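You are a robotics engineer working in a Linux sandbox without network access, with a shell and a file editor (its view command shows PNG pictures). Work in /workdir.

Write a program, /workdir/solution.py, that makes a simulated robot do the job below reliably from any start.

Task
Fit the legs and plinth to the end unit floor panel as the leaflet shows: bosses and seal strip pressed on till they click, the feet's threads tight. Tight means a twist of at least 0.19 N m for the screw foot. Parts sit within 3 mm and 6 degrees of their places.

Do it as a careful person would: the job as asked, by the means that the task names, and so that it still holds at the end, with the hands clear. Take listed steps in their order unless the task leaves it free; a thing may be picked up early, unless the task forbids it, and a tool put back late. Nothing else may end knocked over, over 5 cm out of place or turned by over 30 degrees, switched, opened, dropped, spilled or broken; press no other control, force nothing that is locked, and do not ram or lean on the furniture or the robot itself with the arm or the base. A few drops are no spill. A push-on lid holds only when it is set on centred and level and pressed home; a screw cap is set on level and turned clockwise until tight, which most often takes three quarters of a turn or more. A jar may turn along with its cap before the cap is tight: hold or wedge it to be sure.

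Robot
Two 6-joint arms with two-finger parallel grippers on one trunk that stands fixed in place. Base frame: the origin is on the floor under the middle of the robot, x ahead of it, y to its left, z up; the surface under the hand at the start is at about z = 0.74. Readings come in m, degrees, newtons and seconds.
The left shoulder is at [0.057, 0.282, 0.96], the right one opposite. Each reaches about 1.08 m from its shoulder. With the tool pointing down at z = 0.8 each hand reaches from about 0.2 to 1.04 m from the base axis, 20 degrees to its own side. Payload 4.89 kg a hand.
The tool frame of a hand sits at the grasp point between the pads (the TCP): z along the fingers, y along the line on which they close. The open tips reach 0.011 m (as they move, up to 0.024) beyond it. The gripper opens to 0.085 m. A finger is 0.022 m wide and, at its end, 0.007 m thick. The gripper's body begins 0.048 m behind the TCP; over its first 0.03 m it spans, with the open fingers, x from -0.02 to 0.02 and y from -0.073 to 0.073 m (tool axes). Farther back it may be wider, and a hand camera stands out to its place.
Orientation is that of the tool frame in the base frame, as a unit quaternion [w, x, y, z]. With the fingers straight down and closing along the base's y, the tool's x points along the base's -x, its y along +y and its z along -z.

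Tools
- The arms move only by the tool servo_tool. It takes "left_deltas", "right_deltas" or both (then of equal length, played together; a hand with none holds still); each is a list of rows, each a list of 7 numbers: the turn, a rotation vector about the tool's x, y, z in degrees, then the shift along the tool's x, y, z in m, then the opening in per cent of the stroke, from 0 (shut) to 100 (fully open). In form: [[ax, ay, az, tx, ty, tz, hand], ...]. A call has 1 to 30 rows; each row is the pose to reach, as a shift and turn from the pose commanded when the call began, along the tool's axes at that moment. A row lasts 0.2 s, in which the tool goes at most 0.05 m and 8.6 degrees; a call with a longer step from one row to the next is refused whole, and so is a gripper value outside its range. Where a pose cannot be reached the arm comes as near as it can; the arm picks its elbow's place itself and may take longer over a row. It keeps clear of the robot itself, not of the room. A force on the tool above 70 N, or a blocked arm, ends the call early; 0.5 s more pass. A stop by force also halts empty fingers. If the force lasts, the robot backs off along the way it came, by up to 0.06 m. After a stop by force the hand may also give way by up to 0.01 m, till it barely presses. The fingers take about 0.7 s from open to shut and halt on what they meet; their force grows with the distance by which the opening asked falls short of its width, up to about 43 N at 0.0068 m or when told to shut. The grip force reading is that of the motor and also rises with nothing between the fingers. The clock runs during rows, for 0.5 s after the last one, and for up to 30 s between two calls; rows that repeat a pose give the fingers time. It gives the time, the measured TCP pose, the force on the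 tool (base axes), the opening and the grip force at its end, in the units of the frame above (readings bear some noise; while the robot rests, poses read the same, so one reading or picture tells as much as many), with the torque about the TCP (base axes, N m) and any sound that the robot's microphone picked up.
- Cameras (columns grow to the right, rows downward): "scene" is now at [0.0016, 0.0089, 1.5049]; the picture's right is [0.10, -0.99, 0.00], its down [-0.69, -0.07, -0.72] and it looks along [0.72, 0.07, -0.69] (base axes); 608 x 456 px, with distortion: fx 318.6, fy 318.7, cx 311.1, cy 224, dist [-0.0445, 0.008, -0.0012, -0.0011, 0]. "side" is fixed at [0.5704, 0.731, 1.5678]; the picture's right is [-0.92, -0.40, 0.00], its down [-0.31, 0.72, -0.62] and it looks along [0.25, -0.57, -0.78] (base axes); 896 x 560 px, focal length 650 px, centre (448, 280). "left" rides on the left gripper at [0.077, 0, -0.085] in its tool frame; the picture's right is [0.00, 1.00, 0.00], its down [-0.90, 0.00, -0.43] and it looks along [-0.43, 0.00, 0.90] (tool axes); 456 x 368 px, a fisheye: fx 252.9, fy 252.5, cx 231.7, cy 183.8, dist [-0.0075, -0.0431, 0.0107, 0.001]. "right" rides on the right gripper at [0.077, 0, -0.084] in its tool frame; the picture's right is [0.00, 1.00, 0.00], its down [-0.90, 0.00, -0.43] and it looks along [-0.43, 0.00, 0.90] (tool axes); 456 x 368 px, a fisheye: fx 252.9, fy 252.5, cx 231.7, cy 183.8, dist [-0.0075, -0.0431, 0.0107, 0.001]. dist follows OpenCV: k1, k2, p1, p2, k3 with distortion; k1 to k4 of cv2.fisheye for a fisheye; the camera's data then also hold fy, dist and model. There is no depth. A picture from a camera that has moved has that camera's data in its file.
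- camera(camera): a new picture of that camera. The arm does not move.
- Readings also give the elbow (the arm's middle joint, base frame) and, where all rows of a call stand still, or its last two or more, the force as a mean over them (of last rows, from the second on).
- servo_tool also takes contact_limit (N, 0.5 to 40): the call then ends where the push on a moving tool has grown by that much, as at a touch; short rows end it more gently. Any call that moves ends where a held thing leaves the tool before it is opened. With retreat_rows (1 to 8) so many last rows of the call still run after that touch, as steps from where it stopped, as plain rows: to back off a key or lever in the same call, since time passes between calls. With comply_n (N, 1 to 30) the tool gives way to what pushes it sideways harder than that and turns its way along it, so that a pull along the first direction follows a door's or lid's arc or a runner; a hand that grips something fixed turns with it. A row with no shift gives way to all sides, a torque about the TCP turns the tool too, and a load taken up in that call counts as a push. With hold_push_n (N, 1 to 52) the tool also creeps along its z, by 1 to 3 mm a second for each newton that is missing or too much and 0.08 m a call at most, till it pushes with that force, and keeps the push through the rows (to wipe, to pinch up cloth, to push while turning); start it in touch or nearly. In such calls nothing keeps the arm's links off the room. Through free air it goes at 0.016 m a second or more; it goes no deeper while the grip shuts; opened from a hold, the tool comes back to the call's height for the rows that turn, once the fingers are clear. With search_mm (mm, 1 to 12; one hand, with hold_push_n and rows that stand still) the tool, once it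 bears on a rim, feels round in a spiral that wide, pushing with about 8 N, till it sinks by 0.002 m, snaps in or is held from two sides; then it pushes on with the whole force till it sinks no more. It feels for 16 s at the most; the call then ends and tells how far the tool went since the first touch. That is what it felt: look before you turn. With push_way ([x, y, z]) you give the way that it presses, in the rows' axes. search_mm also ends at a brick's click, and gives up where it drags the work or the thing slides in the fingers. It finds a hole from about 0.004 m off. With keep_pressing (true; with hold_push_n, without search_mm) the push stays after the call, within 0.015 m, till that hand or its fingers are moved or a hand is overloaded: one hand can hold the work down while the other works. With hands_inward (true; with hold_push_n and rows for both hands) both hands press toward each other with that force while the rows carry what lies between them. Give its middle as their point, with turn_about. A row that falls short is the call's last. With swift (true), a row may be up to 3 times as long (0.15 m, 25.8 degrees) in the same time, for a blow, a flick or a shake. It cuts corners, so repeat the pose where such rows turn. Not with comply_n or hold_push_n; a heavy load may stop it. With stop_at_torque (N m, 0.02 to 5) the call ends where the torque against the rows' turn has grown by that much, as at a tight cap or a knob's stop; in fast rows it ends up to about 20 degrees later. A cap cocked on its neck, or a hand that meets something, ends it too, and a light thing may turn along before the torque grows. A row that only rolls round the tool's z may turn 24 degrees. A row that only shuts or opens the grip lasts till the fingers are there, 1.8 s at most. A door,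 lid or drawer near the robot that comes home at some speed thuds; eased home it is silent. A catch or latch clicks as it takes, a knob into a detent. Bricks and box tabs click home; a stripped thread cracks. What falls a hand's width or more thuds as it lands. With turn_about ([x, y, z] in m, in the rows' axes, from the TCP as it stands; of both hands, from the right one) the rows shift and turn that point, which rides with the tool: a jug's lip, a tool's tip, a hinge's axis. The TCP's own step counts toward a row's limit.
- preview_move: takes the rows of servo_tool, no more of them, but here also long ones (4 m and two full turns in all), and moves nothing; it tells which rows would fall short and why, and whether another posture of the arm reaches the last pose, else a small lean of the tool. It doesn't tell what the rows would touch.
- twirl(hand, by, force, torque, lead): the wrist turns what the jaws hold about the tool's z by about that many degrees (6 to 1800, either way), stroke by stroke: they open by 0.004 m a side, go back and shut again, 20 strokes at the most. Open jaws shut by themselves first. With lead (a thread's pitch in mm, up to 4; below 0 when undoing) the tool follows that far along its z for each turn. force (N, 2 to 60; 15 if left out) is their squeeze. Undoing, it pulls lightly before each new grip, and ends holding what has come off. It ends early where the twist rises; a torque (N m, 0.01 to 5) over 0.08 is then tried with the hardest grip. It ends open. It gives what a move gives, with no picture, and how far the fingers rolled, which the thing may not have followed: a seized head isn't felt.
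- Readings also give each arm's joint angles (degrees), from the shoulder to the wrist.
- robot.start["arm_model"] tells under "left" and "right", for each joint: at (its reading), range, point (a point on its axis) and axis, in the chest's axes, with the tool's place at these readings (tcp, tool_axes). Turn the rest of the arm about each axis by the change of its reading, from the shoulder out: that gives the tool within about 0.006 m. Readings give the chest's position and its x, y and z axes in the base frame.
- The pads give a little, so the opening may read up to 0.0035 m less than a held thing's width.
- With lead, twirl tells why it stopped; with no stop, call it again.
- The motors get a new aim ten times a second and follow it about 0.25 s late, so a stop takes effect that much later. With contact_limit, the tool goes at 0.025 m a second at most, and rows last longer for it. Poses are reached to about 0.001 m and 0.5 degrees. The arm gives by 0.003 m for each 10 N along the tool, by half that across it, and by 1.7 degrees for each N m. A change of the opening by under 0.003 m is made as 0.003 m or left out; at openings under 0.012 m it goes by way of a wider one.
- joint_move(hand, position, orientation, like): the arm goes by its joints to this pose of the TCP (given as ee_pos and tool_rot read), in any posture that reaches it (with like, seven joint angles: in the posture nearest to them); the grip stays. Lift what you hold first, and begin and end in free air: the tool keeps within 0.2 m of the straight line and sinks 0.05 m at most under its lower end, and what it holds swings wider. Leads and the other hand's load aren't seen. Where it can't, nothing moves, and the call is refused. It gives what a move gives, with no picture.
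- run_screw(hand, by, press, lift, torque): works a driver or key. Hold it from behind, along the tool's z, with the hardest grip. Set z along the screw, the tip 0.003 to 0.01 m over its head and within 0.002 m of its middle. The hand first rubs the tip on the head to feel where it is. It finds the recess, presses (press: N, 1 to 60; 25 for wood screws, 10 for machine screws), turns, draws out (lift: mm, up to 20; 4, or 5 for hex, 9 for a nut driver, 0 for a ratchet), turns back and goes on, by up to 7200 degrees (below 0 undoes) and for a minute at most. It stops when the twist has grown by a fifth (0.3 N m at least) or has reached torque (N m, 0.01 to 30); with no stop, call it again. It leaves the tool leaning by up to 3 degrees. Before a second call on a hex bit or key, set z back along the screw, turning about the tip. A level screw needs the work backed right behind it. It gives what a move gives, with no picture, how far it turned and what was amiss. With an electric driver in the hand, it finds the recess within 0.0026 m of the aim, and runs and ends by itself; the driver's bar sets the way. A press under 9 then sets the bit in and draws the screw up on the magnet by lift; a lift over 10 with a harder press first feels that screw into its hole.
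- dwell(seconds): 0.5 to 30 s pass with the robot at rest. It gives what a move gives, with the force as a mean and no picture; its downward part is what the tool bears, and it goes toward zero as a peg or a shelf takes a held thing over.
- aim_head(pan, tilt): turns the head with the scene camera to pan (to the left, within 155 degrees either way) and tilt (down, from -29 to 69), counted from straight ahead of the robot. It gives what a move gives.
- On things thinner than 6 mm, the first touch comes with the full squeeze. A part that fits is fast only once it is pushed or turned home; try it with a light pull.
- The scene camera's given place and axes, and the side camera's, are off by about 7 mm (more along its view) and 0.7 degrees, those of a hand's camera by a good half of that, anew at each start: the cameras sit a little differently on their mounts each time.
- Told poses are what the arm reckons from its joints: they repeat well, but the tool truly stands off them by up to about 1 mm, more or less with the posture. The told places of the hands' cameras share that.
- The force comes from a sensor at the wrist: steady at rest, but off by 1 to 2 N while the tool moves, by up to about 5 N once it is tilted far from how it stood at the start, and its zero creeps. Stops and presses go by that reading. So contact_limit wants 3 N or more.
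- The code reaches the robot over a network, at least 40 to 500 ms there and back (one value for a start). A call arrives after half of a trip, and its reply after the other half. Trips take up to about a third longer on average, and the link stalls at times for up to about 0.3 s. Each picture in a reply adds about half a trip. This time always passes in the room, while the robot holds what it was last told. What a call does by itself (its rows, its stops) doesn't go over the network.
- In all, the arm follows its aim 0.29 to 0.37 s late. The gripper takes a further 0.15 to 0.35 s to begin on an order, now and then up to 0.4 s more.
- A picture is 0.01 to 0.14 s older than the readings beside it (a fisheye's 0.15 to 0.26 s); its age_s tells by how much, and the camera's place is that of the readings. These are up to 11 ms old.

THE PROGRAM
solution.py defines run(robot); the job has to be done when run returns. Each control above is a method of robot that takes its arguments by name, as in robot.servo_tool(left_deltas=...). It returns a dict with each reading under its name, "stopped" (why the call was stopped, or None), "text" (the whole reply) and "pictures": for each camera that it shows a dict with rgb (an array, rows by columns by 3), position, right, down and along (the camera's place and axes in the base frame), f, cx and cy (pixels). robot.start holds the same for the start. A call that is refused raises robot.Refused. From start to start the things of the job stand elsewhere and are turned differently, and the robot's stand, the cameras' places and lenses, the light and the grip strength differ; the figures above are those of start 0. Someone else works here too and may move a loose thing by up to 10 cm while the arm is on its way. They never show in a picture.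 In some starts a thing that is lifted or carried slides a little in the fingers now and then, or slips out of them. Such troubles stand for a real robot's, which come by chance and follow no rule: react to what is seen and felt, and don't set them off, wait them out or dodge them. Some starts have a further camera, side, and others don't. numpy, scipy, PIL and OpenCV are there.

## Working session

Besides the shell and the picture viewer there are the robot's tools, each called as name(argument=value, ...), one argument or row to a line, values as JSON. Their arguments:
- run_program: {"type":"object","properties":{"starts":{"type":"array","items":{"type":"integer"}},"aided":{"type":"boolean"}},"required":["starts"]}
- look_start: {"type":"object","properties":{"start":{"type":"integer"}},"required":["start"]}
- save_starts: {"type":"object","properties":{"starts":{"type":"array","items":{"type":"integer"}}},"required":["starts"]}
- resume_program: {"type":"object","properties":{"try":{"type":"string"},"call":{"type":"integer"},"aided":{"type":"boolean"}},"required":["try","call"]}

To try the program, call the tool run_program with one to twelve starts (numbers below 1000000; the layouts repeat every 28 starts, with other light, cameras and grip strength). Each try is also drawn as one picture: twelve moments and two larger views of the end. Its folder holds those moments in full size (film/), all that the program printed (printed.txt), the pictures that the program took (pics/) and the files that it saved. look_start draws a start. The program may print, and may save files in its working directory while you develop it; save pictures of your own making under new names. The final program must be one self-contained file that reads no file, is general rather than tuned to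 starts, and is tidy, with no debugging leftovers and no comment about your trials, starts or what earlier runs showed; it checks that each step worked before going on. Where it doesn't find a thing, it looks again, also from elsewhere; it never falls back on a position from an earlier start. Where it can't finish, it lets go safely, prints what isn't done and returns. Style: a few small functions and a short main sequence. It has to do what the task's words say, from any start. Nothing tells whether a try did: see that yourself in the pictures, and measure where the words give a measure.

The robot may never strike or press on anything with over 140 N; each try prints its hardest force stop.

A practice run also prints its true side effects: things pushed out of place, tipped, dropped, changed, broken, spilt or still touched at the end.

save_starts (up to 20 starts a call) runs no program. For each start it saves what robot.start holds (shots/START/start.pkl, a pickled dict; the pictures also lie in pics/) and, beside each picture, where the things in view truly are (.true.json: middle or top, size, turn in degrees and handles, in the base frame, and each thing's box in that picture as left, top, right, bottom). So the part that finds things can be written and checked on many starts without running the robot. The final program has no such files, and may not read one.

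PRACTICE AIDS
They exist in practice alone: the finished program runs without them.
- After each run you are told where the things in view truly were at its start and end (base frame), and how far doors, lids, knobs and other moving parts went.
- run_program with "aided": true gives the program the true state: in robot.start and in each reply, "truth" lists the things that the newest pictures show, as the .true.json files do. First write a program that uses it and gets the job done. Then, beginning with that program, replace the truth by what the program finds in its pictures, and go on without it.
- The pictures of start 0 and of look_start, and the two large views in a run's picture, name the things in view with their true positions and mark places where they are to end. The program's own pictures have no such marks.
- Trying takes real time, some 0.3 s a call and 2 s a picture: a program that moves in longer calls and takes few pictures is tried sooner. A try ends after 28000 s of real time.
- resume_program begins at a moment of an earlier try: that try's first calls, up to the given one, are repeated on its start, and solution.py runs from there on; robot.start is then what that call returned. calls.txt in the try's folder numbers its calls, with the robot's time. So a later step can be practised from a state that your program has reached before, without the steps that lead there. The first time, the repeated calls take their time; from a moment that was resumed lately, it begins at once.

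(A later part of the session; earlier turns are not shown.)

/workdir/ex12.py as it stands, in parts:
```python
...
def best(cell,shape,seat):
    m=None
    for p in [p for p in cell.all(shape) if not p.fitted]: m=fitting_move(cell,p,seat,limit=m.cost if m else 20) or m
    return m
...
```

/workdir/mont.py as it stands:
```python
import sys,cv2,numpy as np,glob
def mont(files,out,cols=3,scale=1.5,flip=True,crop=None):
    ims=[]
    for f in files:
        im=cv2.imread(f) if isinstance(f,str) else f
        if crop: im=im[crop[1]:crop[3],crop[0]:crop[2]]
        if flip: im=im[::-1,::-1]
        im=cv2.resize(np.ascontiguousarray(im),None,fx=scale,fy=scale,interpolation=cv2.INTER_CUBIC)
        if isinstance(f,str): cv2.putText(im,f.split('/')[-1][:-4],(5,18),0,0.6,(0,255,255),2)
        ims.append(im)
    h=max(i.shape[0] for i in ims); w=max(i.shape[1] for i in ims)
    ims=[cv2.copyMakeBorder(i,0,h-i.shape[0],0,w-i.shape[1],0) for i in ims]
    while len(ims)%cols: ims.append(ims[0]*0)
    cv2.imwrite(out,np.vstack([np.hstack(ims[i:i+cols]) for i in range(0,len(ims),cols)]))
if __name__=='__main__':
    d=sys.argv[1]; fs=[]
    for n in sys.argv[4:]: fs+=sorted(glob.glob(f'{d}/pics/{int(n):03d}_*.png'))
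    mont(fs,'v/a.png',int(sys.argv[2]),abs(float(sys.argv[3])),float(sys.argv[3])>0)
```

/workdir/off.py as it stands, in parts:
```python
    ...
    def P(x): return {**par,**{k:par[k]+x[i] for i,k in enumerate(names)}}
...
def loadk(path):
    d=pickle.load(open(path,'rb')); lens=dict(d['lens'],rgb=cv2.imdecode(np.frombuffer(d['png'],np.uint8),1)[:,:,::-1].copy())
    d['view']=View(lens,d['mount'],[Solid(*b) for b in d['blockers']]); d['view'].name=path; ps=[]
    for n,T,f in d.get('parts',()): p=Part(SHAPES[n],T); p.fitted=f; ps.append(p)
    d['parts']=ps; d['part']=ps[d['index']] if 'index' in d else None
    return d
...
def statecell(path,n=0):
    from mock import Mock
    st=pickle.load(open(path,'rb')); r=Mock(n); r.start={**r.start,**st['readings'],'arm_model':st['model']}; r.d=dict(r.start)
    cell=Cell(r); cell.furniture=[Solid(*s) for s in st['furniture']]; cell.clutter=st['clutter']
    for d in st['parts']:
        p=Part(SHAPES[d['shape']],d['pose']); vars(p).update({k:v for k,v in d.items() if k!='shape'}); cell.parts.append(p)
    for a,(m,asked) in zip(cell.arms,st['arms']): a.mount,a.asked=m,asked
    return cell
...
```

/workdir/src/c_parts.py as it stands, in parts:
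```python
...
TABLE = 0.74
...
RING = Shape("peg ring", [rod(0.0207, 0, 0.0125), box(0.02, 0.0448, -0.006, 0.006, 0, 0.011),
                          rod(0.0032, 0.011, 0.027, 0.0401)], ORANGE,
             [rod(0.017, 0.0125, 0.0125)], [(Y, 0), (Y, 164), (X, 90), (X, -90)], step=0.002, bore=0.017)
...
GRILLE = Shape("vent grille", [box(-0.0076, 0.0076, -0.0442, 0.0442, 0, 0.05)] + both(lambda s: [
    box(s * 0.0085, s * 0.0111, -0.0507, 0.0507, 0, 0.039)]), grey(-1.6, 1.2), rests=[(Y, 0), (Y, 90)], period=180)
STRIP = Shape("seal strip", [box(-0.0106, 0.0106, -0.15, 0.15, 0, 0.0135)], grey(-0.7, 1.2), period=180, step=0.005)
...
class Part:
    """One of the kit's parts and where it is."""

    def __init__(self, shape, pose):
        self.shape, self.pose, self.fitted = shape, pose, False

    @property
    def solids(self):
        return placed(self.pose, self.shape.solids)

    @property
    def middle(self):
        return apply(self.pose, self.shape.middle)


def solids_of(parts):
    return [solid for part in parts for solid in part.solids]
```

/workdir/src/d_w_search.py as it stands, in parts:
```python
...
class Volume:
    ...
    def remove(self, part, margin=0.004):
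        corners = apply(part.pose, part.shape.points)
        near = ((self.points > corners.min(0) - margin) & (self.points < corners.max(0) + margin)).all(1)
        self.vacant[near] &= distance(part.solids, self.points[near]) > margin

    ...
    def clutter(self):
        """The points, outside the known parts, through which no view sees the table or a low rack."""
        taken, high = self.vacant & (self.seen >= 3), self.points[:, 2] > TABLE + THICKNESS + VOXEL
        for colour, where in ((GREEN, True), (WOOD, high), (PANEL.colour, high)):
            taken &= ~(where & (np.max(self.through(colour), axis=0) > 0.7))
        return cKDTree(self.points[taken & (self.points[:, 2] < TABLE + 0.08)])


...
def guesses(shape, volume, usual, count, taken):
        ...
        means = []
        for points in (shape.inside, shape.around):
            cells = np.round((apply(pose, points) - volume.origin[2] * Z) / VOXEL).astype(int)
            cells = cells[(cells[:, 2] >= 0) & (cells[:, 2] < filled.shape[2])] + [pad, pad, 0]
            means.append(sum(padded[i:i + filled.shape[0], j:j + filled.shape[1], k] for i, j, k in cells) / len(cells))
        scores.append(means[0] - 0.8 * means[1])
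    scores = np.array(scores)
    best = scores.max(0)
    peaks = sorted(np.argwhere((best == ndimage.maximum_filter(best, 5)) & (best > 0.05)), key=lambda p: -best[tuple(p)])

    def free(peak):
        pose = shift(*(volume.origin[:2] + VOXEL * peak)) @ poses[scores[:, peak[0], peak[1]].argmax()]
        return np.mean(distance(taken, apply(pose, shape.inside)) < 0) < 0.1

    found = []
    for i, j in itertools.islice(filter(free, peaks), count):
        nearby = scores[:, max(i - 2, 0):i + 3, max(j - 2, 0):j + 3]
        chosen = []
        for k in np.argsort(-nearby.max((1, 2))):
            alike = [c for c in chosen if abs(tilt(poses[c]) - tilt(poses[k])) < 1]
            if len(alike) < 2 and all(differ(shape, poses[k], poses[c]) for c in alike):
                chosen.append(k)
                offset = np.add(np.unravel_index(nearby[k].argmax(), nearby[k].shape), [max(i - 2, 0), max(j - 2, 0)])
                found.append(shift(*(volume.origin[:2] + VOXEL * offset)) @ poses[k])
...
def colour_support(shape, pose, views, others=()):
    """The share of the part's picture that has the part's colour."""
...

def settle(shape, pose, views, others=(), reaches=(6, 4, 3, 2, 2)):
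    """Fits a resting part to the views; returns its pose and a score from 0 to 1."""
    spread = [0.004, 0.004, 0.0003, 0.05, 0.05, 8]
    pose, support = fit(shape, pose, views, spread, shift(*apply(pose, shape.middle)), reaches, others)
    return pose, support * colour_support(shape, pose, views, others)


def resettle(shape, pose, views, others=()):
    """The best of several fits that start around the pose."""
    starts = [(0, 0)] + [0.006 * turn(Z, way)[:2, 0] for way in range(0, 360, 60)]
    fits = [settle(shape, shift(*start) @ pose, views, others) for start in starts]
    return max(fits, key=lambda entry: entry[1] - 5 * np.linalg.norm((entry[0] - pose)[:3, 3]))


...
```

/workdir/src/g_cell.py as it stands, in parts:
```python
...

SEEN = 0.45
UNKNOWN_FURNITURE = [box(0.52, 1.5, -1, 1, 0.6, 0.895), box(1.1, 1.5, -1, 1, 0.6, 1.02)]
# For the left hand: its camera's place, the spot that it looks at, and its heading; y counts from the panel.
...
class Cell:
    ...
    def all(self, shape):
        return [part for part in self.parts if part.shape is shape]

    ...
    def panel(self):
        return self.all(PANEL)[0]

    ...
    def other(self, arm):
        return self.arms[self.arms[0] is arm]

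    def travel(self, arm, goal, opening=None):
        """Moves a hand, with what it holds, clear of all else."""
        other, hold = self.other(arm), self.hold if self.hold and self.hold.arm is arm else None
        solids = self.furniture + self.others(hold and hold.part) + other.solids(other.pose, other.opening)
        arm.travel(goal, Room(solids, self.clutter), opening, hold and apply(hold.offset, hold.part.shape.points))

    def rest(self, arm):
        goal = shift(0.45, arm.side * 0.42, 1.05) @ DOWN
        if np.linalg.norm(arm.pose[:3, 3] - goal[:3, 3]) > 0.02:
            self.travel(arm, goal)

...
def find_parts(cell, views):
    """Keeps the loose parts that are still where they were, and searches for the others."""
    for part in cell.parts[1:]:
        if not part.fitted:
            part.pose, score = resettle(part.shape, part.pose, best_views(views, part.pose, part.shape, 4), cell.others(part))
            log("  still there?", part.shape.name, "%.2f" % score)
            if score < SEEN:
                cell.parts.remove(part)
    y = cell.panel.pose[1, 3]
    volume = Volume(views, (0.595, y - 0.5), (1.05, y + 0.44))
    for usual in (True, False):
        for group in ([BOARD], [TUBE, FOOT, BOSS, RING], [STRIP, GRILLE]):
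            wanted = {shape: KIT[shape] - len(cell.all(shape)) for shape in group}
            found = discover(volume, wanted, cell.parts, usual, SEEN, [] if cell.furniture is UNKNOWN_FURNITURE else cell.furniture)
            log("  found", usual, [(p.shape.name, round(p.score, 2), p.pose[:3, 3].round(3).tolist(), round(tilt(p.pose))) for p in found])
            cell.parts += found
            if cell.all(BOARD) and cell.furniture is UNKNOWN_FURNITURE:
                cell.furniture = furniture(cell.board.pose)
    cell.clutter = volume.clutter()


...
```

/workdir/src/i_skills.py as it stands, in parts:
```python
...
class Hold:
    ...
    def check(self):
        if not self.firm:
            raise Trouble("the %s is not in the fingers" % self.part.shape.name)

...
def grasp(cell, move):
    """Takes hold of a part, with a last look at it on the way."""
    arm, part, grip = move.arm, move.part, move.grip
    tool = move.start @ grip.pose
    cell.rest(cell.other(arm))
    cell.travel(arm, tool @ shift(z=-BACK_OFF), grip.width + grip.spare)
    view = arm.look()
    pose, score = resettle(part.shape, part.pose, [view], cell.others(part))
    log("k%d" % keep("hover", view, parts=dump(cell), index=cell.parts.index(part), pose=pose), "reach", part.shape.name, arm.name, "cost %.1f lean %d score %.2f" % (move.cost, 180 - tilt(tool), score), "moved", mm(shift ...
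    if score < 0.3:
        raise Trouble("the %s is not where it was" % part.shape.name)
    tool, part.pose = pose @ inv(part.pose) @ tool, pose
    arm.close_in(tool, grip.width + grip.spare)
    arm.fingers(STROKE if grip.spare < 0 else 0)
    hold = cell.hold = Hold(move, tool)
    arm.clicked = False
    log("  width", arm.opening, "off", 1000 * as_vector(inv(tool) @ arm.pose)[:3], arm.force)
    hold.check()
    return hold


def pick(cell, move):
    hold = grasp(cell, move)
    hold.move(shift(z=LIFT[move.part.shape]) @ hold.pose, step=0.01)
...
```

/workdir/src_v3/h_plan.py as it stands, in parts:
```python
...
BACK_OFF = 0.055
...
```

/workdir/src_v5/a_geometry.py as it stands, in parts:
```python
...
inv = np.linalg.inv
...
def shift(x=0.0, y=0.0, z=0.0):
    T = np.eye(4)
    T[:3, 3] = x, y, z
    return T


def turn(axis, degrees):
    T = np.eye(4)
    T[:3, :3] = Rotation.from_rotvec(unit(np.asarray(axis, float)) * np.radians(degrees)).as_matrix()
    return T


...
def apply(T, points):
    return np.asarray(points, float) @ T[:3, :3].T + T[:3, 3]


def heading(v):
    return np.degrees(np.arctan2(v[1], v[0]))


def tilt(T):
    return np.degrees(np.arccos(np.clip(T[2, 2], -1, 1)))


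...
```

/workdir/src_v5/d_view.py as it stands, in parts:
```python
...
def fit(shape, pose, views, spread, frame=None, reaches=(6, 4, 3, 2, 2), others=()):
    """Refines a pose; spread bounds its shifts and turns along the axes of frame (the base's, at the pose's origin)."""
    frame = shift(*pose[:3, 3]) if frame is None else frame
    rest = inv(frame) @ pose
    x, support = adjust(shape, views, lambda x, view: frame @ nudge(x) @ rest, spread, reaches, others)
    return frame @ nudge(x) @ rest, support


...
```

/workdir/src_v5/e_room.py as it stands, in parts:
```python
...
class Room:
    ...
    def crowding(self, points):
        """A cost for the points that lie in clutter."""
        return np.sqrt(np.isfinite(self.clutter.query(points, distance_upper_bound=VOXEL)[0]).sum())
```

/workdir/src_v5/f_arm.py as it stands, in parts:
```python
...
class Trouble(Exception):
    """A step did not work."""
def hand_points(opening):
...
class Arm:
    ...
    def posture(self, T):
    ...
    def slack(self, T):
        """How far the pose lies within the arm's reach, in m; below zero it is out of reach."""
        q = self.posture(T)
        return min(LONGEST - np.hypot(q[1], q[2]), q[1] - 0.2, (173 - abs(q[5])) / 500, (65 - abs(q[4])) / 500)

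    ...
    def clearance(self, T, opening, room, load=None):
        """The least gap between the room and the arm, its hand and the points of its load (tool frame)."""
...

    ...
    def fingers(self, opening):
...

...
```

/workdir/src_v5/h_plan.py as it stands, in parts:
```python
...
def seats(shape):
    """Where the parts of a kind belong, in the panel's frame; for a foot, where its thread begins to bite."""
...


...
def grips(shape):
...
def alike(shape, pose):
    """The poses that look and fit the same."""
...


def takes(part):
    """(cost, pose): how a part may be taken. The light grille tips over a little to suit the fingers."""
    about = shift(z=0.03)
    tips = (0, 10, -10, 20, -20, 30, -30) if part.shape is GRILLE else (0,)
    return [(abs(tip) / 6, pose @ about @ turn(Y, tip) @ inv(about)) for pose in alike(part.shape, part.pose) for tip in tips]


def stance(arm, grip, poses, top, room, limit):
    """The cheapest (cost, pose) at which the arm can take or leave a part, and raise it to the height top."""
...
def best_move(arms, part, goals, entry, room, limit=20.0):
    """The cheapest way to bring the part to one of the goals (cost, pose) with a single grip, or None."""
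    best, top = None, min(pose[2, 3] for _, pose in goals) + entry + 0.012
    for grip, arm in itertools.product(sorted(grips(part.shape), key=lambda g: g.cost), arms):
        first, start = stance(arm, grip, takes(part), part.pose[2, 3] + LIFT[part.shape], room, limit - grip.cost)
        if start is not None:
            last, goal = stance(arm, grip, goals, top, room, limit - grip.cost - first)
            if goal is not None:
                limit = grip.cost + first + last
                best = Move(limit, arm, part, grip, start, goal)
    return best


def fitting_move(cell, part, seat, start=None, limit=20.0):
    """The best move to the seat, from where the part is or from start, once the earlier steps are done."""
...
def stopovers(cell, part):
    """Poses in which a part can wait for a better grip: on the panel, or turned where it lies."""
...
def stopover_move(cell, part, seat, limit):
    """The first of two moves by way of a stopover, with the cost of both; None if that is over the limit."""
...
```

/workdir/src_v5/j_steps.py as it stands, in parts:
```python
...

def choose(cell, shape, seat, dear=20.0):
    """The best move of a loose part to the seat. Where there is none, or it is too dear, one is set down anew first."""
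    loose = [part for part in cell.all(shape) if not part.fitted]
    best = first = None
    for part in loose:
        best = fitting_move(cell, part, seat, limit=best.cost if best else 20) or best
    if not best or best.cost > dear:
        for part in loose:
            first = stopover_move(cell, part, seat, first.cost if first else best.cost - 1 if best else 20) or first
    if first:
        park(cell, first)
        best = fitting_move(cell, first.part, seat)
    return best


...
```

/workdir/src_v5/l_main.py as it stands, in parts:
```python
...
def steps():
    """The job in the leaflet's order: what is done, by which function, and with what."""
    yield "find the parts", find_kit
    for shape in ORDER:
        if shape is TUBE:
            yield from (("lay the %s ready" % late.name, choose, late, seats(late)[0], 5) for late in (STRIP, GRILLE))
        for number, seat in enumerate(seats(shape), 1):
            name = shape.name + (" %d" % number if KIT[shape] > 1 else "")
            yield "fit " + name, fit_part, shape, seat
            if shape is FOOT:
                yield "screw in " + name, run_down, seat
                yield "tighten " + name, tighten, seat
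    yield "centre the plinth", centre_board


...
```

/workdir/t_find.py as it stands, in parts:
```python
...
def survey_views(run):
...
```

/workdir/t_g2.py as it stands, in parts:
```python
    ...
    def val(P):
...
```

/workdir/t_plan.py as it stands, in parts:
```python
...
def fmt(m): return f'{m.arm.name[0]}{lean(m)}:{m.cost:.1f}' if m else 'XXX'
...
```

View /workdir/v/a.png

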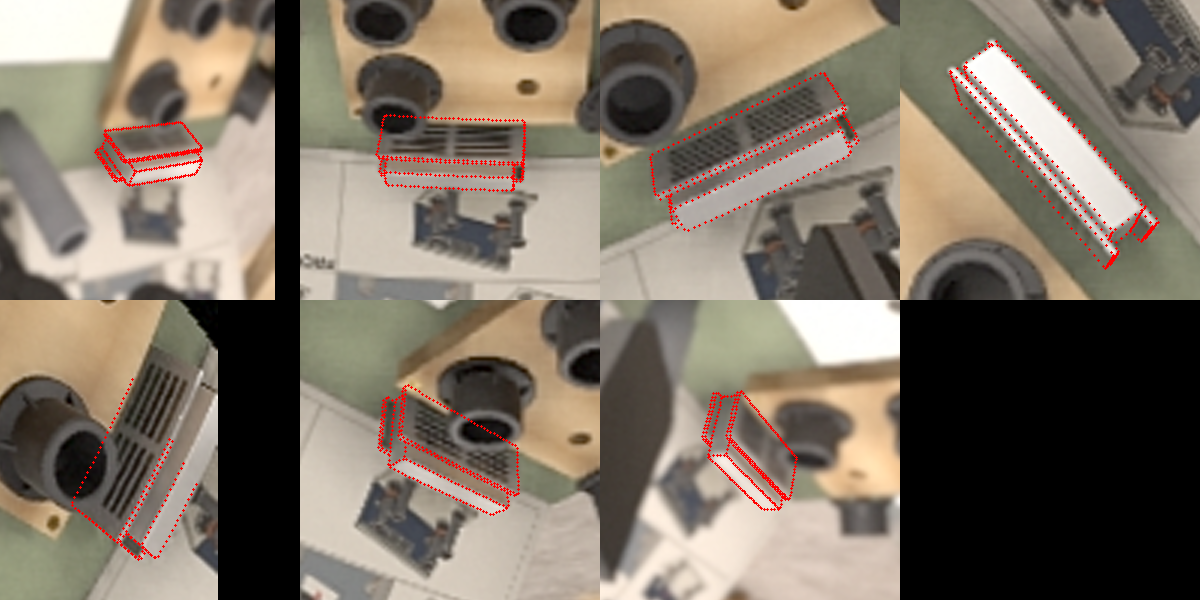

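```bash
cd /workdir; export OMP_NUM_THREADS=1; python3 - <<'EOF'
p='src/d_w_search.py'; s=open(p).read()
s=s.replace('''    peaks = sorted(np.argwhere((best == ndimage.maximum_filter(best, 5)) & (best > 0.05)), key=lambda p: -best[tuple(p)])
''','''    peaks = np.argwhere(((best == ndimage.maximum_filter(best, 5)) & (best > 0.05))[2:-2, 2:-2]) + 2
''')
s=s.replace('''itertools.islice(filter(free, peaks), count)''','''itertools.islice(filter(free, sorted(peaks, key=lambda peak: -best[tuple(peak)])), count)''')
open(p,'w').write(s)
EOF
python3 t_g2.py 028_start44 028_start50 026_start0 | awk 'NR%2'; python3 t_find.py 028_start44
```

```text
028_start44 [1.001, 0.314, 0.765] 89.0
   [1.03  0.194 0.74 ] 165 col 0.91 -> [1.043 0.195 0.74 ] 177 0.27
   [1.005 0.314 0.74 ] 0 col 0.86 -> [1.    0.314 0.74 ] -1 0.62
   [0.725 0.454 0.74 ] 90 col 0.42 -> [0.726 0.46  0.74 ] 89 0.18
   [0.615 0.439 0.74 ] 105 col 0.30 -> [0.611 0.436 0.74 ] 90 0.12
   [0.665 0.449 0.74 ] 105 col 0.30 -> [0.678 0.444 0.74 ] 113 0.16
   [ 0.935 -0.401  0.74 ] 90 col 0.98 -> [ 0.942 -0.403  0.74 ] 91 0.30
   [ 0.96  -0.406  0.74 ] 45 col 0.98 -> [ 0.966 -0.391  0.74 ] 58 0.29
   [0.67  0.189 0.74 ] 150 col 0.30 -> [0.674 0.196 0.74 ] 157 0.07
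   [ 0.93  -0.351  0.74 ] 15 col 0.75 -> [ 0.919 -0.344  0.74 ] 8 0.21
   [0.665 0.209 0.74 ] 150 col 0.30 -> [0.667 0.213 0.74 ] 158 0.08
   [0.615 0.284 0.74 ] 120 col 0.54 -> [0.602 0.286 0.74 ] 130 0.26
   [0.675 0.419 0.74 ] 45 col 0.21 -> [0.682 0.408 0.74 ] 48 0.05
   [ 0.815 -0.186  0.74 ] 60 col 0.05 -> [ 0.821 -0.183  0.74 ] 62 0.01
   [0.78  0.454 0.74 ] 90 col 0.25 -> [0.782 0.443 0.74 ] 102 0.08
028_start50 [0.97, 0.169, 0.765] 91.0
   [0.975 0.167 0.74 ] 0 col 0.97 -> [0.969 0.169 0.74 ] 1 0.60
   [1.01  0.202 0.74 ] 105 col 0.84 -> [1.009 0.207 0.74 ] 91 0.26
   [ 0.94  -0.403  0.74 ] 75 col 0.99 -> [ 0.948 -0.402  0.74 ] 91 0.37
   [1.005 0.127 0.74 ] 75 col 0.88 -> [1.004 0.12  0.74 ] 72 0.32
   [0.625 0.427 0.74 ] 30 col 0.36 -> [0.624 0.425 0.74 ] 17 0.16
   [0.615 0.277 0.74 ] 120 col 0.52 -> [0.603 0.278 0.74 ] 135 0.22
   [ 0.735 -0.368  0.74 ] 90 col 0.07 -> [ 0.732 -0.359  0.74 ] 84 0.03
   [ 0.87  -0.393  0.74 ] 90 col 0.52 -> [ 0.87  -0.399  0.74 ] 84 0.18
   [1.01  0.327 0.74 ] 90 col 0.43 -> [1.013 0.33  0.74 ] 97 0.14
   [ 0.94  -0.218  0.74 ] 120 col 0.13 -> [ 0.94  -0.213  0.74 ] 103 0.04
   [ 0.895 -0.148  0.74 ] 90 col 0.10 -> [ 0.894 -0.143  0.74 ] 81 0.03
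   [ 0.89  -0.133  0.74 ] 120 col 0.10 -> [ 0.898 -0.123  0.74 ] 123 0.02
   [0.66  0.267 0.74 ] 60 col 0.18 -> [0.66  0.276 0.74 ] 50 0.05
   [ 0.615 -0.383  0.74 ] 120 col 0.35 -> [ 0.615 -0.396  0.74 ] 124 0.10
026_start0 [0.948, 0.219, 0.765] -105.0
   [0.955 0.221 0.74 ] 165 col 0.98 -> [0.948 0.22  0.74 ] 165 0.64
   [1.035 0.306 0.74 ] 0 col 0.99 -> [1.041 0.296 0.74 ] 0 0.26
   [1.03  0.416 0.74 ] 165 col 0.92 -> [1.041 0.414 0.74 ] -180 0.36
   [1.035 0.366 0.74 ] 15 col 0.92 -> [1.041 0.365 0.74 ] 0 0.33
   [1.035 0.351 0.74 ] 0 col 0.94 -> [1.041 0.353 0.74 ] 0 0.30
   [0.75  0.501 0.74 ] 90 col 0.26 -> [0.749 0.501 0.74 ] 94 0.09
   [1.03  0.226 0.74 ] 150 col 0.83 -> [1.042 0.226 0.74 ] 161 0.25
   [1.    0.246 0.74 ] 90 col 0.77 -> [0.997 0.25  0.74 ] 83 0.23
   [ 0.93  -0.344  0.74 ] 90 col 0.96 -> [ 0.94  -0.352  0.74 ] 91 0.31
   [0.91  0.191 0.74 ] 90 col 0.69 -> [0.903 0.188 0.74 ] 83 0.20
   [ 0.625 -0.149  0.74 ] 105 col 0.59 -> [ 0.625 -0.145  0.74 ] 113 0.15
   [ 0.935 -0.299  0.74 ] 30 col 0.69 -> [ 0.937 -0.291  0.74 ] 32 0.20
   [0.73  0.471 0.74 ] 135 col 0.38 -> [0.727 0.479 0.74 ] 132 0.15
   [ 0.82  -0.139  0.74 ] 60 col 0.05 -> [ 0.814 -0.129  0.74 ] 53 0.02
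028_start44 45    panel 0.53 e1 y-0 ;   board 0.51 e0 y0 ;   strip 0.80 (0.661,0.077) ;   grille 0.62 e1 y-0 ;   ring 0.64 e0 y1 | 0.60 e1 y-0 ;   tube 0.81 e0 | 0.77 e0 | 0.78 e0 | 0.77 e0 ;   boss 0.73 e0 | 0.71 e0 | 0.71 e0 | 0.69 e1 t26/26 ;   foot 0.78 e0 | 0.78 e0 | 0.71 e0 | 0.64 (0.906,-0.297) ;
```

```bash
cd /workdir; export OMP_NUM_THREADS=1; cat > t_hover.py <<'EOF'
from off import *
import collections
R=collections.defaultdict(list); N=collections.defaultdict(list); rng=np.random.default_rng(0)
for f in sorted(sum((glob.glob('runs/%s/k*_hover.pkl'%r) for r in sys.argv[1:]),[])):
    d=loadk(f); p=d['part']; o=solids_of(q for q in d['parts'] if q is not p); v=d['view']
    T,s=resettle(p.shape,p.pose,[v],o); c=colour_support(p.shape,T,[v],o); R[p.shape.name].append('%.2f/%.2f'%(s/max(c,.01),c))
    for r in (0.02,0.05):
        a=rng.uniform(0,360); T2,s=resettle(p.shape,shift(*r*turn(Z,a)[:2,0])@p.pose,[v],o); c=colour_support(p.shape,T2,[v],o); N[p.shape.name].append('%.2f/%.2f(%d)'%(s/max(c,.01),c,1000*np.linalg.norm((T2-T)[:3,3])))
for k in R: print(k,' '.join(R[k])); print('     neg',' '.join(N[k]))
EOF
python3 t_hover.py 028_start44 028_start50 027_start8
```

```text
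seal strip 0.98/1.00 0.98/1.00
     neg 0.21/0.72(15) 0.93/1.00(50) 0.17/0.55(16) 0.28/0.24(56)
screw foot 0.86/1.00 0.73/1.00 0.74/0.88 0.62/1.00 0.68/0.99
     neg 0.37/0.87(14) 0.29/0.21(48) 0.38/0.81(12) 0.23/0.07(48) 0.28/0.80(15) 0.26/0.46(43) 0.30/0.69(14) 0.24/0.07(50) 0.40/0.84(12) 0.31/0.31(43)
leg boss 0.74/0.95 0.73/0.85 0.80/0.93 0.63/1.00 0.76/0.93 0.78/0.95 0.76/0.83 0.77/0.91
     neg 0.29/0.83(11) 0.29/0.01(50) 0.34/0.73(15) 0.00/0.00(52) 0.38/0.85(15) 0.27/0.11(45) 0.38/0.88(13) 0.39/0.04(51) 0.34/0.80(13) 0.28/0.19(49) 0.41/0.85(13) 0.12/0.00(49) 0.36/0.77(15) 0.34/0.27(41) 0.39/0.84(13) 0.31/0.06(49)
leg tube 0.72/1.00 0.75/0.99 0.73/0.99 0.71/1.00 0.81/0.98 0.79/1.00 0.78/0.96 0.74/0.96
     neg 0.33/0.79(17) 0.36/0.60(50) 0.41/0.78(17) 0.38/0.83(44) 0.29/0.59(14) 0.29/0.02(49) 0.30/0.83(12) 0.24/0.41(46) 0.40/0.68(15) 0.24/0.02(54) 0.41/0.81(14) 0.41/0.01(51) 0.31/0.53(16) 0.25/0.01(54) 0.48/0.94(15) 0.29/0.02(48)
peg ring 0.77/0.87 0.73/0.90 0.77/0.88 0.71/0.90 0.71/0.88 0.73/0.86 0.76/0.76 0.82/0.87
     neg 0.35/0.33(11) 0.01/0.00(49) 0.23/0.44(13) 0.23/0.25(41) 0.24/0.49(12) 0.01/0.00(50) 0.33/0.40(12) 0.20/0.08(48) 0.30/0.21(18) 0.24/0.06(48) 0.31/0.22(17) 0.01/0.00(50) 0.29/0.24(14) 0.01/0.00(51) 0.23/0.07(19) 0.03/0.00(50)
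plinth board 0.69/0.84 0.83/0.94
     neg 0.38/0.87(21) 0.28/0.81(47) 0.40/0.93(17) 0.28/0.06(52)
vent grille 0.74/0.29 0.76/0.33 0.74/0.99
     neg 0.49/0.29(18) 0.45/0.41(49) 0.64/0.26(15) 0.43/0.65(55) 0.42/0.33(17) 0.36/0.50(50)
```

```bash
cd /workdir; export OMP_NUM_THREADS=1; python3 - <<'EOF'
p='src/d_w_search.py'; s=open(p).read()
s=s.replace('''def settle(shape, pose, views, others=(), reaches=(6, 4, 3, 2, 2)):
    """Fits a resting part to the views; returns its pose and a score from 0 to 1."""
    spread = [0.004, 0.004, 0.0003, 0.05, 0.05, 8]
    pose, support = fit(shape, pose, views, spread, shift(*apply(pose, shape.middle)), reaches, others)
    return pose, support * colour_support(shape, pose, views, others)
''','''def settle(shape, pose, views, others=(), enough=1.0):
    """Fits a resting part to the views; returns its pose and a score from 0 to 1.
    The score is lowered where less than enough of the part has its colour."""
    spread = [0.004, 0.004, 0.0003, 0.05, 0.05, 8]
    pose, support = fit(shape, pose, views, spread, shift(*apply(pose, shape.middle)), others=others)
    return pose, support * min(1, colour_support(shape, pose, views, others) / enough)
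''')
s=s.replace('''    """The best of several fits that start around the pose."""''','''    """The best of several fits around a pose where the part is expected; shade on it then matters little."""''')
s=s.replace('''shift(*start) @ pose, views, others) for start''','''shift(*start) @ pose, views, others, 0.25) for start''')
open(p,'w').write(s)
p='src/g_cell.py'; s=open(p).read()
s=s.replace("SEEN = 0.45\n","SEEN, STILL_THERE = 0.45, 0.52\n")
s=s.replace('''            if score < SEEN:
                cell.parts.remove(part)''','''            if score < STILL_THERE:
                cell.parts.remove(part)''')
open(p,'w').write(s)
p='src/i_skills.py'; s=open(p).read()
s=s.replace('''    if score < 0.3:
        raise Trouble("the %s is not where it was" % part.shape.name)
    tool, part.pose = pose @ inv(part.pose) @ tool, pose
''','''    unsure = part.shape is STRIP and np.linalg.norm((pose - part.pose)[:3, 3]) > 0.004  # its ends are out of sight
    if score < STILL_THERE or unsure:
        raise Trouble("the %s is not where it was" % part.shape.name)
    tool, part.pose = pose @ inv(part.pose) @ tool, pose
''')
s=s.replace('''    cell.rest(cell.other(arm))
    cell.travel(arm, tool @ shift(z=-BACK_OFF), grip.width + grip.spare)
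''','''    part.misses.append(tool)
    cell.rest(cell.other(arm))
    cell.travel(arm, tool @ shift(z=-BACK_OFF), grip.width + grip.spare)
''')
s=s.replace('''    hold.check()
    return hold


def pick''','''    hold.check()
    part.misses.pop()
    return hold


def pick''')
open(p,'w').write(s)
p='src/c_parts.py'; s=open(p).read()
s=s.replace('''    """One of the kit's parts and where it is."""
''','''    """One of the kit's parts and where it is; misses are the tool poses at which taking it has failed."""
''')
s=s.replace("self.shape, self.pose, self.fitted = shape, pose, False","self.shape, self.pose, self.fitted, self.misses = shape, pose, False, []")
open(p,'w').write(s)
p='src/h_plan.py'; s=open(p).read()
s=s.replace('''def takes(part):
    """(cost, pose): how a part may be taken. The light grille tips over a little to suit the fingers."""
    about = shift(z=0.03)
    tips = (0, 10, -10, 20, -20, 30, -30) if part.shape is GRILLE else (0,)
    return [(abs(tip) / 6, pose @ about @ turn(Y, tip) @ inv(about)) for pose in alike(part.shape, part.pose) for tip in tips]
''','''def takes(part, grip):
    """(cost, pose): how a part may be taken. The light grille tips over a little to suit the fingers."""
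    def missed(tool):
        return sum(abs(T[:3, 1] @ tool[:3, 1]) > 0.9 and np.linalg.norm((T - tool)[:3, 3]) < 0.015 for T in part.misses)

    about = shift(z=0.03)
    tips = (0, 10, -10, 20, -20, 30, -30) if part.shape is GRILLE else (0,)
    return [(abs(tip) / 6 + 4 * missed(pose @ grip.pose), pose @ about @ turn(Y, tip) @ inv(about))
            for pose in alike(part.shape, part.pose) for tip in tips]
''')
s=s.replace("takes(part), part.pose","takes(part, grip), part.pose")
open(p,'w').write(s)
p='src/j_steps.py'; s=open(p).read()
s=s.replace("def choose(cell, shape, seat, dear=20.0):","def choose(cell, shape, seat):")
s=s.replace("if not best or best.cost > dear:","if not best or best.cost > 6:")
open(p,'w').write(s)
p='src/l_main.py'; s=open(p).read()
s=s.replace("choose, late, seats(late)[0], 5)","choose, late, seats(late)[0])")
open(p,'w').write(s)
EOF
cat > t_ring.py <<'EOF'
from off import *
from t_plan import fmt
import time
cell=statecell('runs/028_start44/state_292.pkl'); t0=time.time()
p=[p for p in cell.all(RING) if not p.fitted][0]; s=seats(RING)[1]
print(p.pose[:3,3],heading(p.pose[:3,0]))
m=fitting_move(cell,p,s); print(fmt(m),time.time()-t0)
room=cell.room(p)
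for g in grips(RING):
    print(g.width,round(180-tilt(g.pose)),round(heading(g.pose[:3,1])),[ '%.1f'%stance(a,g,takes(p,g),0.77,room,30)[0] for a in cell.arms], '%.1f'%room.crowding(apply(p.pose@g.pose,hand_points(g.width+g.spare))))
m=stopover_move(cell,p,s,20); print(fmt(m),m and m.grip.width,m and m.goal[:3,3],time.time()-t0)
EOF
python3 t_ring.py
```

```text
[ 0.7358 -0.3342  0.7402] 19.381517728368177
r40:13.0 0.21587252616882324
0.0655 40 180 ['30.0', '5.5'] 5.1
0.0655 45 180 ['30.0', '5.6'] 5.2
0.0655 50 180 ['30.0', '5.9'] 5.5
0.0655 40 0 ['30.0', '9.4'] 9.2
0.0655 45 0 ['30.0', '9.7'] 9.5
0.0655 50 0 ['30.0', '10.4'] 10.2
0.041 0 90 ['30.0', '2.2'] 2.2
0.041 20 90 ['30.0', '5.1'] 5.1
0.041 20 90 ['30.0', '1.4'] 1.4
0.041 45 90 ['30.0', '30.0'] 1.7
0.041 0 -90 ['30.0', '2.6'] 2.2
0.041 20 -90 ['30.0', '1.8'] 1.4
0.041 20 -90 ['30.0', '5.6'] 5.2
0.041 45 -90 ['30.0', '10.9'] 10.5
0.041 0 120 ['30.0', '1.0'] 1.0
0.041 20 120 ['30.0', '2.9'] 2.8
0.041 20 120 ['30.0', '1.1'] 1.0
0.041 45 120 ['30.0', '0.1'] 0.0
0.041 0 -60 ['30.0', '1.2'] 1.0
0.041 20 -60 ['30.0', '1.3'] 1.0
0.041 20 -60 ['30.0', '2.9'] 2.6
0.041 45 -60 ['30.0', '10.9'] 10.4
0.041 0 60 ['30.0', '4.2'] 4.2
0.041 20 60 ['30.0', '6.2'] 6.2
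0.041 20 60 ['30.0', '2.0'] 2.0
0.041 45 60 ['30.0', '30.0'] 2.2
0.041 0 -120 ['30.0', '30.0'] 4.2
0.041 20 -120 ['30.0', '30.0'] 2.0
0.041 20 -120 ['30.0', '30.0'] 6.2
0.041 45 -120 ['7.9', '30.0'] 7.3
r0:13.3 0.041 [ 0.7403 -0.3396  0.74  ] 17.109025239944458
```

```bash
cd /workdir; export OMP_NUM_THREADS=1; cat > t_ring.py <<'EOF'
from off import *
from t_plan import fmt
import time
cell=statecell('runs/028_start44/state_292.pkl'); t0=time.time()
p=[p for p in cell.all(RING) if not p.fitted][0]; s=seats(RING)[1]; room=cell.room(p)
def det(m):
    if not m: return None
    o=m.grip.width+m.grip.spare
    return fmt(m),'w',m.grip.width,'g %.1f'%m.grip.cost,[('gap %.1f crowd %.1f slack %.0f'%(1000*m.arm.clearance(T@m.grip.pose,o,room),room.crowding(apply(T@m.grip.pose,hand_points(o))),1000*m.arm.slack(T@m.grip.pose)),m.arm.posture(T@m.grip.pose)[3:].round().tolist()) for T in (m.start,m.goal)]
print(det(fitting_move(cell,p,s)))
for spot in stopovers(cell,p):
    print((inv(cell.panel.pose)@spot)[:3,3].round(3),round(heading(spot[:3,0])),'%.1f'%room.crowding(apply(spot,RING.points)),det(fitting_move(cell,p,s,spot)), fmt(best_move(cell.arms,p,[(0,spot)],0.02,room)))
import matplotlib; matplotlib.use('Agg'); import matplotlib.pyplot as plt
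c=cell.clutter.data; plt.figure(figsize=(14,8)); plt.scatter(-c[:,1],c[:,0],c=c[:,2],s=8); plt.colorbar()
for q in cell.parts: P=apply(q.pose,q.shape.points); plt.plot(-P[:,1],P[:,0],'r.',ms=0.5)
plt.gca().set_aspect(1); plt.savefig('v/a.png',bbox_inches='tight')
EOF
python3 t_ring.py
```

```text
('r40:13.0', 'w', 0.0655, 'g 2.1', [('gap 26.3 crowd 9.2 slack 66', [-25.0, 32.0, 48.0]), ('gap 6.1 crowd 0.0 slack 51', [5.0, 40.0, 98.0])])
[-0.014  0.     0.   ] 90 11.3 ('l40:7.9', 'w', 0.0655, 'g 2.1', [('gap 3.4 crowd 2.0 slack 16', [38.0, 12.0, 165.0]), ('gap 6.1 crowd 0.0 slack 52', [9.0, -39.0, -105.0])]) r0:8.4
[-0.014  0.     0.   ] -90 11.3 ('r40:7.7', 'w', 0.0655, 'g 2.1', [('gap 3.4 crowd 2.0 slack 33', [36.0, -18.0, -157.0]), ('gap 6.1 crowd 0.0 slack 51', [5.0, 40.0, 98.0])]) r-20:7.3
[-0.014  0.     0.   ] 60 11.3 None r0:7.2
[-0.014  0.     0.   ] -60 11.3 None r0:7.2
[-0.014  0.     0.   ] 120 11.3 None r-20:6.8
[-0.014  0.     0.   ] -120 11.3 None r-20:6.8
[-0.065 -0.     0.   ] 90 11.3 ('l40:7.5', 'w', 0.0655, 'g 2.1', [('gap 5.0 crowd 2.0 slack 18', [38.0, 13.0, 164.0]), ('gap 6.1 crowd 0.0 slack 52', [9.0, -39.0, -105.0])]) r-20:6.8
[-0.065 -0.     0.   ] -90 11.3 ('r45:7.4', 'w', 0.0655, 'g 2.5', [('gap 4.7 crowd 2.0 slack 34', [40.0, -22.0, -156.0]), ('gap 9.2 crowd 0.0 slack 40', [5.0, 45.0, 97.0])]) r0:7.1
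[-0.065 -0.     0.   ] 60 11.3 None r0:8.2
[-0.065 -0.     0.   ] -60 11.3 ('l40:7.7', 'w', 0.0655, 'g 2.1', [('gap 4.4 crowd 2.0 slack 32', [-33.0, -24.0, -33.0]), ('gap 6.1 crowd 0.0 slack 52', [9.0, -39.0, -105.0])]) r20:6.9
[-0.065 -0.     0.   ] 120 11.3 ('l40:7.4', 'w', 0.0655, 'g 2.1', [('gap 5.0 crowd 2.0 slack 65', [25.0, 33.0, 130.0]), ('gap 6.1 crowd 0.0 slack 52', [9.0, -39.0, -105.0])]) r-20:6.8
[-0.065 -0.     0.   ] -120 11.3 ('r40:7.4', 'w', 0.0655, 'g 2.1', [('gap 5.0 crowd 2.0 slack 58', [19.0, -36.0, -120.0]), ('gap 6.1 crowd 0.0 slack 51', [5.0, 40.0, 98.0])]) r-20:7.1
[0.014 0.    0.   ] 90 11.0 ('l45:7.3', 'w', 0.0655, 'g 2.5', [('gap 3.4 crowd 1.4 slack 13', [43.0, 13.0, 167.0]), ('gap 9.2 crowd 0.0 slack 42', [10.0, -44.0, -104.0])]) r0:7.3
[0.014 0.    0.   ] -90 11.3 ('r45:7.7', 'w', 0.0655, 'g 2.5', [('gap 3.4 crowd 2.0 slack 29', [41.0, -20.0, -159.0]), ('gap 9.2 crowd 0.0 slack 40', [5.0, 45.0, 97.0])]) r-20:7.0
[0.014 0.    0.   ] 60 10.6 None r0:8.6
[0.014 0.    0.   ] -60 11.3 None r0:6.9
[0.014 0.    0.   ] 120 11.3 None r-20:6.4
[0.014 0.    0.   ] -120 11.3 None r20:7.6
[0.06 0.   0.  ] 90 8.2 None XXX
[0.06 0.   0.  ] -90 9.8 None XXX
[0.06 0.   0.  ] 60 7.9 None XXX
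[0.06 0.   0.  ] -60 9.9 None XXX
[0.06 0.   0.  ] 120 8.5 None XXX
[0.06 0.   0.  ] -120 9.6 None XXX
[-0.068 -0.399 -0.019] 0 3.2 ('r40:12.2', 'w', 0.0655, 'g 2.1', [('gap 25.1 crowd 8.3 slack 54', [-14.0, 38.0, 68.0]), ('gap 6.1 crowd 0.0 slack 51', [5.0, 40.0, 98.0])]) r20:2.3
[-0.067 -0.404 -0.019] 30 3.7 ('l50:11.9', 'w', 0.0655, 'g 3.1', [('gap 4.4 crowd 4.4 slack 19', [47.0, -19.0, -164.0]), ('gap 2.3 crowd 0.0 slack 32', [11.0, -49.0, -104.0])]) r0:1.6
[-0.063 -0.408 -0.019] 60 3.7 ('r40:5.9', 'w', 0.0655, 'g 2.1', [('gap 25.1 crowd 2.2 slack 74', [-38.0, 14.0, 17.0]), ('gap 6.1 crowd 0.0 slack 51', [5.0, 40.0, 98.0])]) r0:3.7
[-0.058 -0.409 -0.019] 90 3.2 ('r40:4.0', 'w', 0.0655, 'g 2.1', [('gap 25.1 crowd 0.0 slack 46', [-40.0, -2.0, -2.0]), ('gap 6.1 crowd 0.0 slack 51', [5.0, 40.0, 98.0])]) r0:6.2
[-0.053 -0.408 -0.019] 120 4.2 ('r40:3.6', 'w', 0.0655, 'g 2.1', [('gap 25.1 crowd 0.0 slack 60', [-37.0, -17.0, -22.0]), ('gap 6.1 crowd 0.0 slack 51', [5.0, 40.0, 98.0])]) r0:6.9
[-0.05  -0.404 -0.019] 150 4.2 ('r40:5.2', 'w', 0.0655, 'g 2.1', [('gap 25.1 crowd 1.4 slack 68', [-27.0, -31.0, -46.0]), ('gap 6.1 crowd 0.0 slack 51', [5.0, 40.0, 98.0])]) r0:4.4
[-0.048 -0.399 -0.019] 180 3.7 ('r40:8.4', 'w', 0.0655, 'g 2.1', [('gap 25.1 crowd 4.5 slack 51', [-8.0, -39.0, -78.0]), ('gap 6.1 crowd 0.0 slack 51', [5.0, 40.0, 98.0])]) r0:3.1
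[-0.05  -0.394 -0.019] -150 4.5 ('r45:7.8', 'w', 0.0655, 'g 2.5', [('gap 23.7 crowd 3.9 slack 47', [19.0, -42.0, -117.0]), ('gap 9.2 crowd 0.0 slack 40', [5.0, 45.0, 97.0])]) r0:4.1
[-0.053 -0.39  -0.019] -120 4.0 ('r45:9.3', 'w', 0.0655, 'g 2.5', [('gap 23.7 crowd 5.4 slack 38', [40.0, -24.0, -154.0]), ('gap 9.2 crowd 0.0 slack 40', [5.0, 45.0, 97.0])]) r20:5.0
[-0.058 -0.389 -0.019] -90 3.7 None r20:5.5
[-0.063 -0.39  -0.019] -60 2.6 ('r40:12.7', 'w', 0.0655, 'g 2.1', [('gap 25.1 crowd 8.7 slack 58', [31.0, 26.0, 144.0]), ('gap 6.1 crowd 0.0 slack 51', [5.0, 40.0, 98.0])]) r0:5.6
[-0.067 -0.394 -0.019] -30 4.0 ('r40:12.1', 'w', 0.0655, 'g 2.1', [('gap 25.1 crowd 8.2 slack 52', [10.0, 39.0, 106.0]), ('gap 6.1 crowd 0.0 slack 51', [5.0, 40.0, 98.0])]) r0:4.0Traceback (most recent call last):
  File "/workdir/t_ring.py", line 13, in <module>
    import matplotlib; matplotlib.use('Agg'); import matplotlib.pyplot as plt
    ^^^^^^^^^^^^^^^^^
ModuleNotFoundError: No module named 'matplotlib'
```

View /workdir/v/a.png

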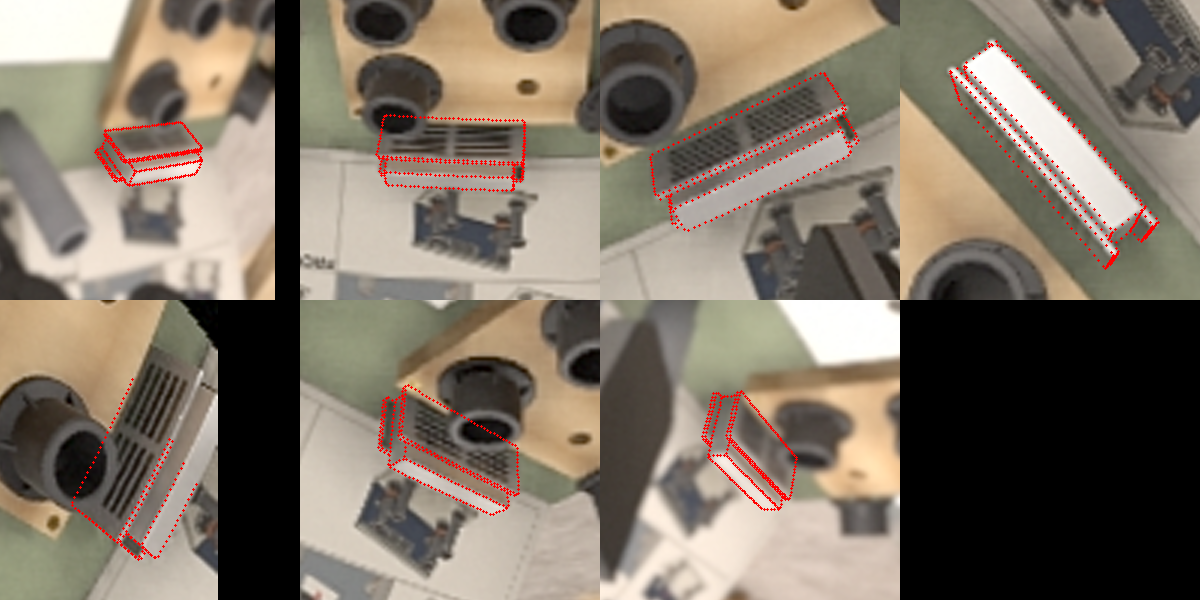

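```bash
cd /workdir; export OMP_NUM_THREADS=1; sed -i 's/self.points\[:, 2\] > TABLE + THICKNESS + VOXEL/self.points[:, 2] > TABLE + THICKNESS/' src/d_w_search.py; cat > t_ring.py <<'EOF'
from t_find import *
from t_plan import fmt
c0,views=survey_views('028_start44'); c0.parts=c0.parts[:1]; find_parts(c0,views)
cell=statecell('runs/028_start44/state_292.pkl'); cell.clutter=c0.clutter; t0=time.time()
p=[p for p in cell.all(RING) if not p.fitted][0]; s=seats(RING)[1]
m=fitting_move(cell,p,s); print(fmt(m)); m=stopover_move(cell,p,s,m.cost-1); print(fmt(m),m.grip.width,m.goal[:3,3],time.time()-t0)
c=cell.clutter.data; im=np.full((560,1100,3),255,np.uint8); px=lambda P:np.c_[(0.55-P[:,1])*1000,(1.1-P[:,0])*1000].astype(int)
c=c[np.argsort(c[:,2])]
for (u,v),z in zip(px(c),c[:,2]): cv2.circle(im,(u,v),3,(255-int((z-TABLE)*3000),int((z-TABLE)*2000),0),-1)
for q in c0.parts:
    for u,v in px(apply(q.pose,q.shape.points)): im[v,u]=(0,0,255)
cv2.imwrite('v/a.png',im)
EOF
python3 t_ring.py; grep -n "Trouble" -B12 -A8 runs/028_start50/printed.txt | tail -40 | cut -c1-200
```

```text
r40:12.2
r0:9.4 0.041 [0.7391 0.0682 0.7591] 15.254194259643555
130-  still there? seal strip 0.82
131-  still there? vent grille 0.61
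132-  found True []
133-  found True []
134-  found True []
135-  found False []
136-  found False []
137-  found False []
138-k48 reach vent grille left cost 4.5 lean 30 score 0.17 moved [0.8 -0.8 0.0 -0.0 -0.0 1.1] at [969.6 167.8 739.8] | true [0.5 1.2 0.2] yaw 0 tilt 0/0
139:Trouble: the vent grille is not where it was
140-panel still there? 0.81 [0.5 0.6 0.2 -0.0 0.0 -0.0]
141-  still there? screw foot 0.82
142-  still there? screw foot 0.78
143-  still there? screw foot 0.75
144-  still there? screw foot 0.68
145-  still there? seal strip 0.74
146-  still there? vent grille 0.69
147-  found True []
--
271-      16 0.27 0.20 [1.9 -2.3 -0.1]
272-      18 0.24 0.17 [1.4 -1.6 0.2]
273-      20 0.27 0.27 [2.4 -1.8 0.5]
274-      22 0.21 0.19 [-0.1 -2.4 0.5]
275-      24 0.24 0.26 [-0.6 -1.9 0.2]
276-    wrung [('tube', [-0.5, 1.5, -36.0], 162.0, 0), ('foot', [-0.5, 1.5, 20.0], -87.0, 0), ('boss', [0.5, 1.5, -95.0], -106.0, 0)]
277-      4 0.28 0.40 [0.7 -2.4 -0.7]
278-      6 0.42 0.51 [1.9 -1.3 0.0]
279-      8 0.46 0.57 [1.1 -2.4 2.1]
280-      10 0.64 0.72 [0.9 -2.8 2.9]
281-    wrung [('tube', [-0.5, 1.5, -36.0], 154.0, 0), ('foot', [-0.5, 1.5, 20.0], -96.0, 0), ('boss', [0.5, 1.5, -95.0], -106.0, 0)]
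282-== saved tighten screw foot 3 step 25 call 703 t 1529.9
283:Trouble: no clear way for the right arm
284-panel still there? 0.80 [0.3 -1.0 0.2 -0.0 0.0 -0.3]
285-  still there? screw foot 0.78
286-  found True []
287-  found True []
288-  found True []
289-  found False []
290-  found False []
291-  found False []
```

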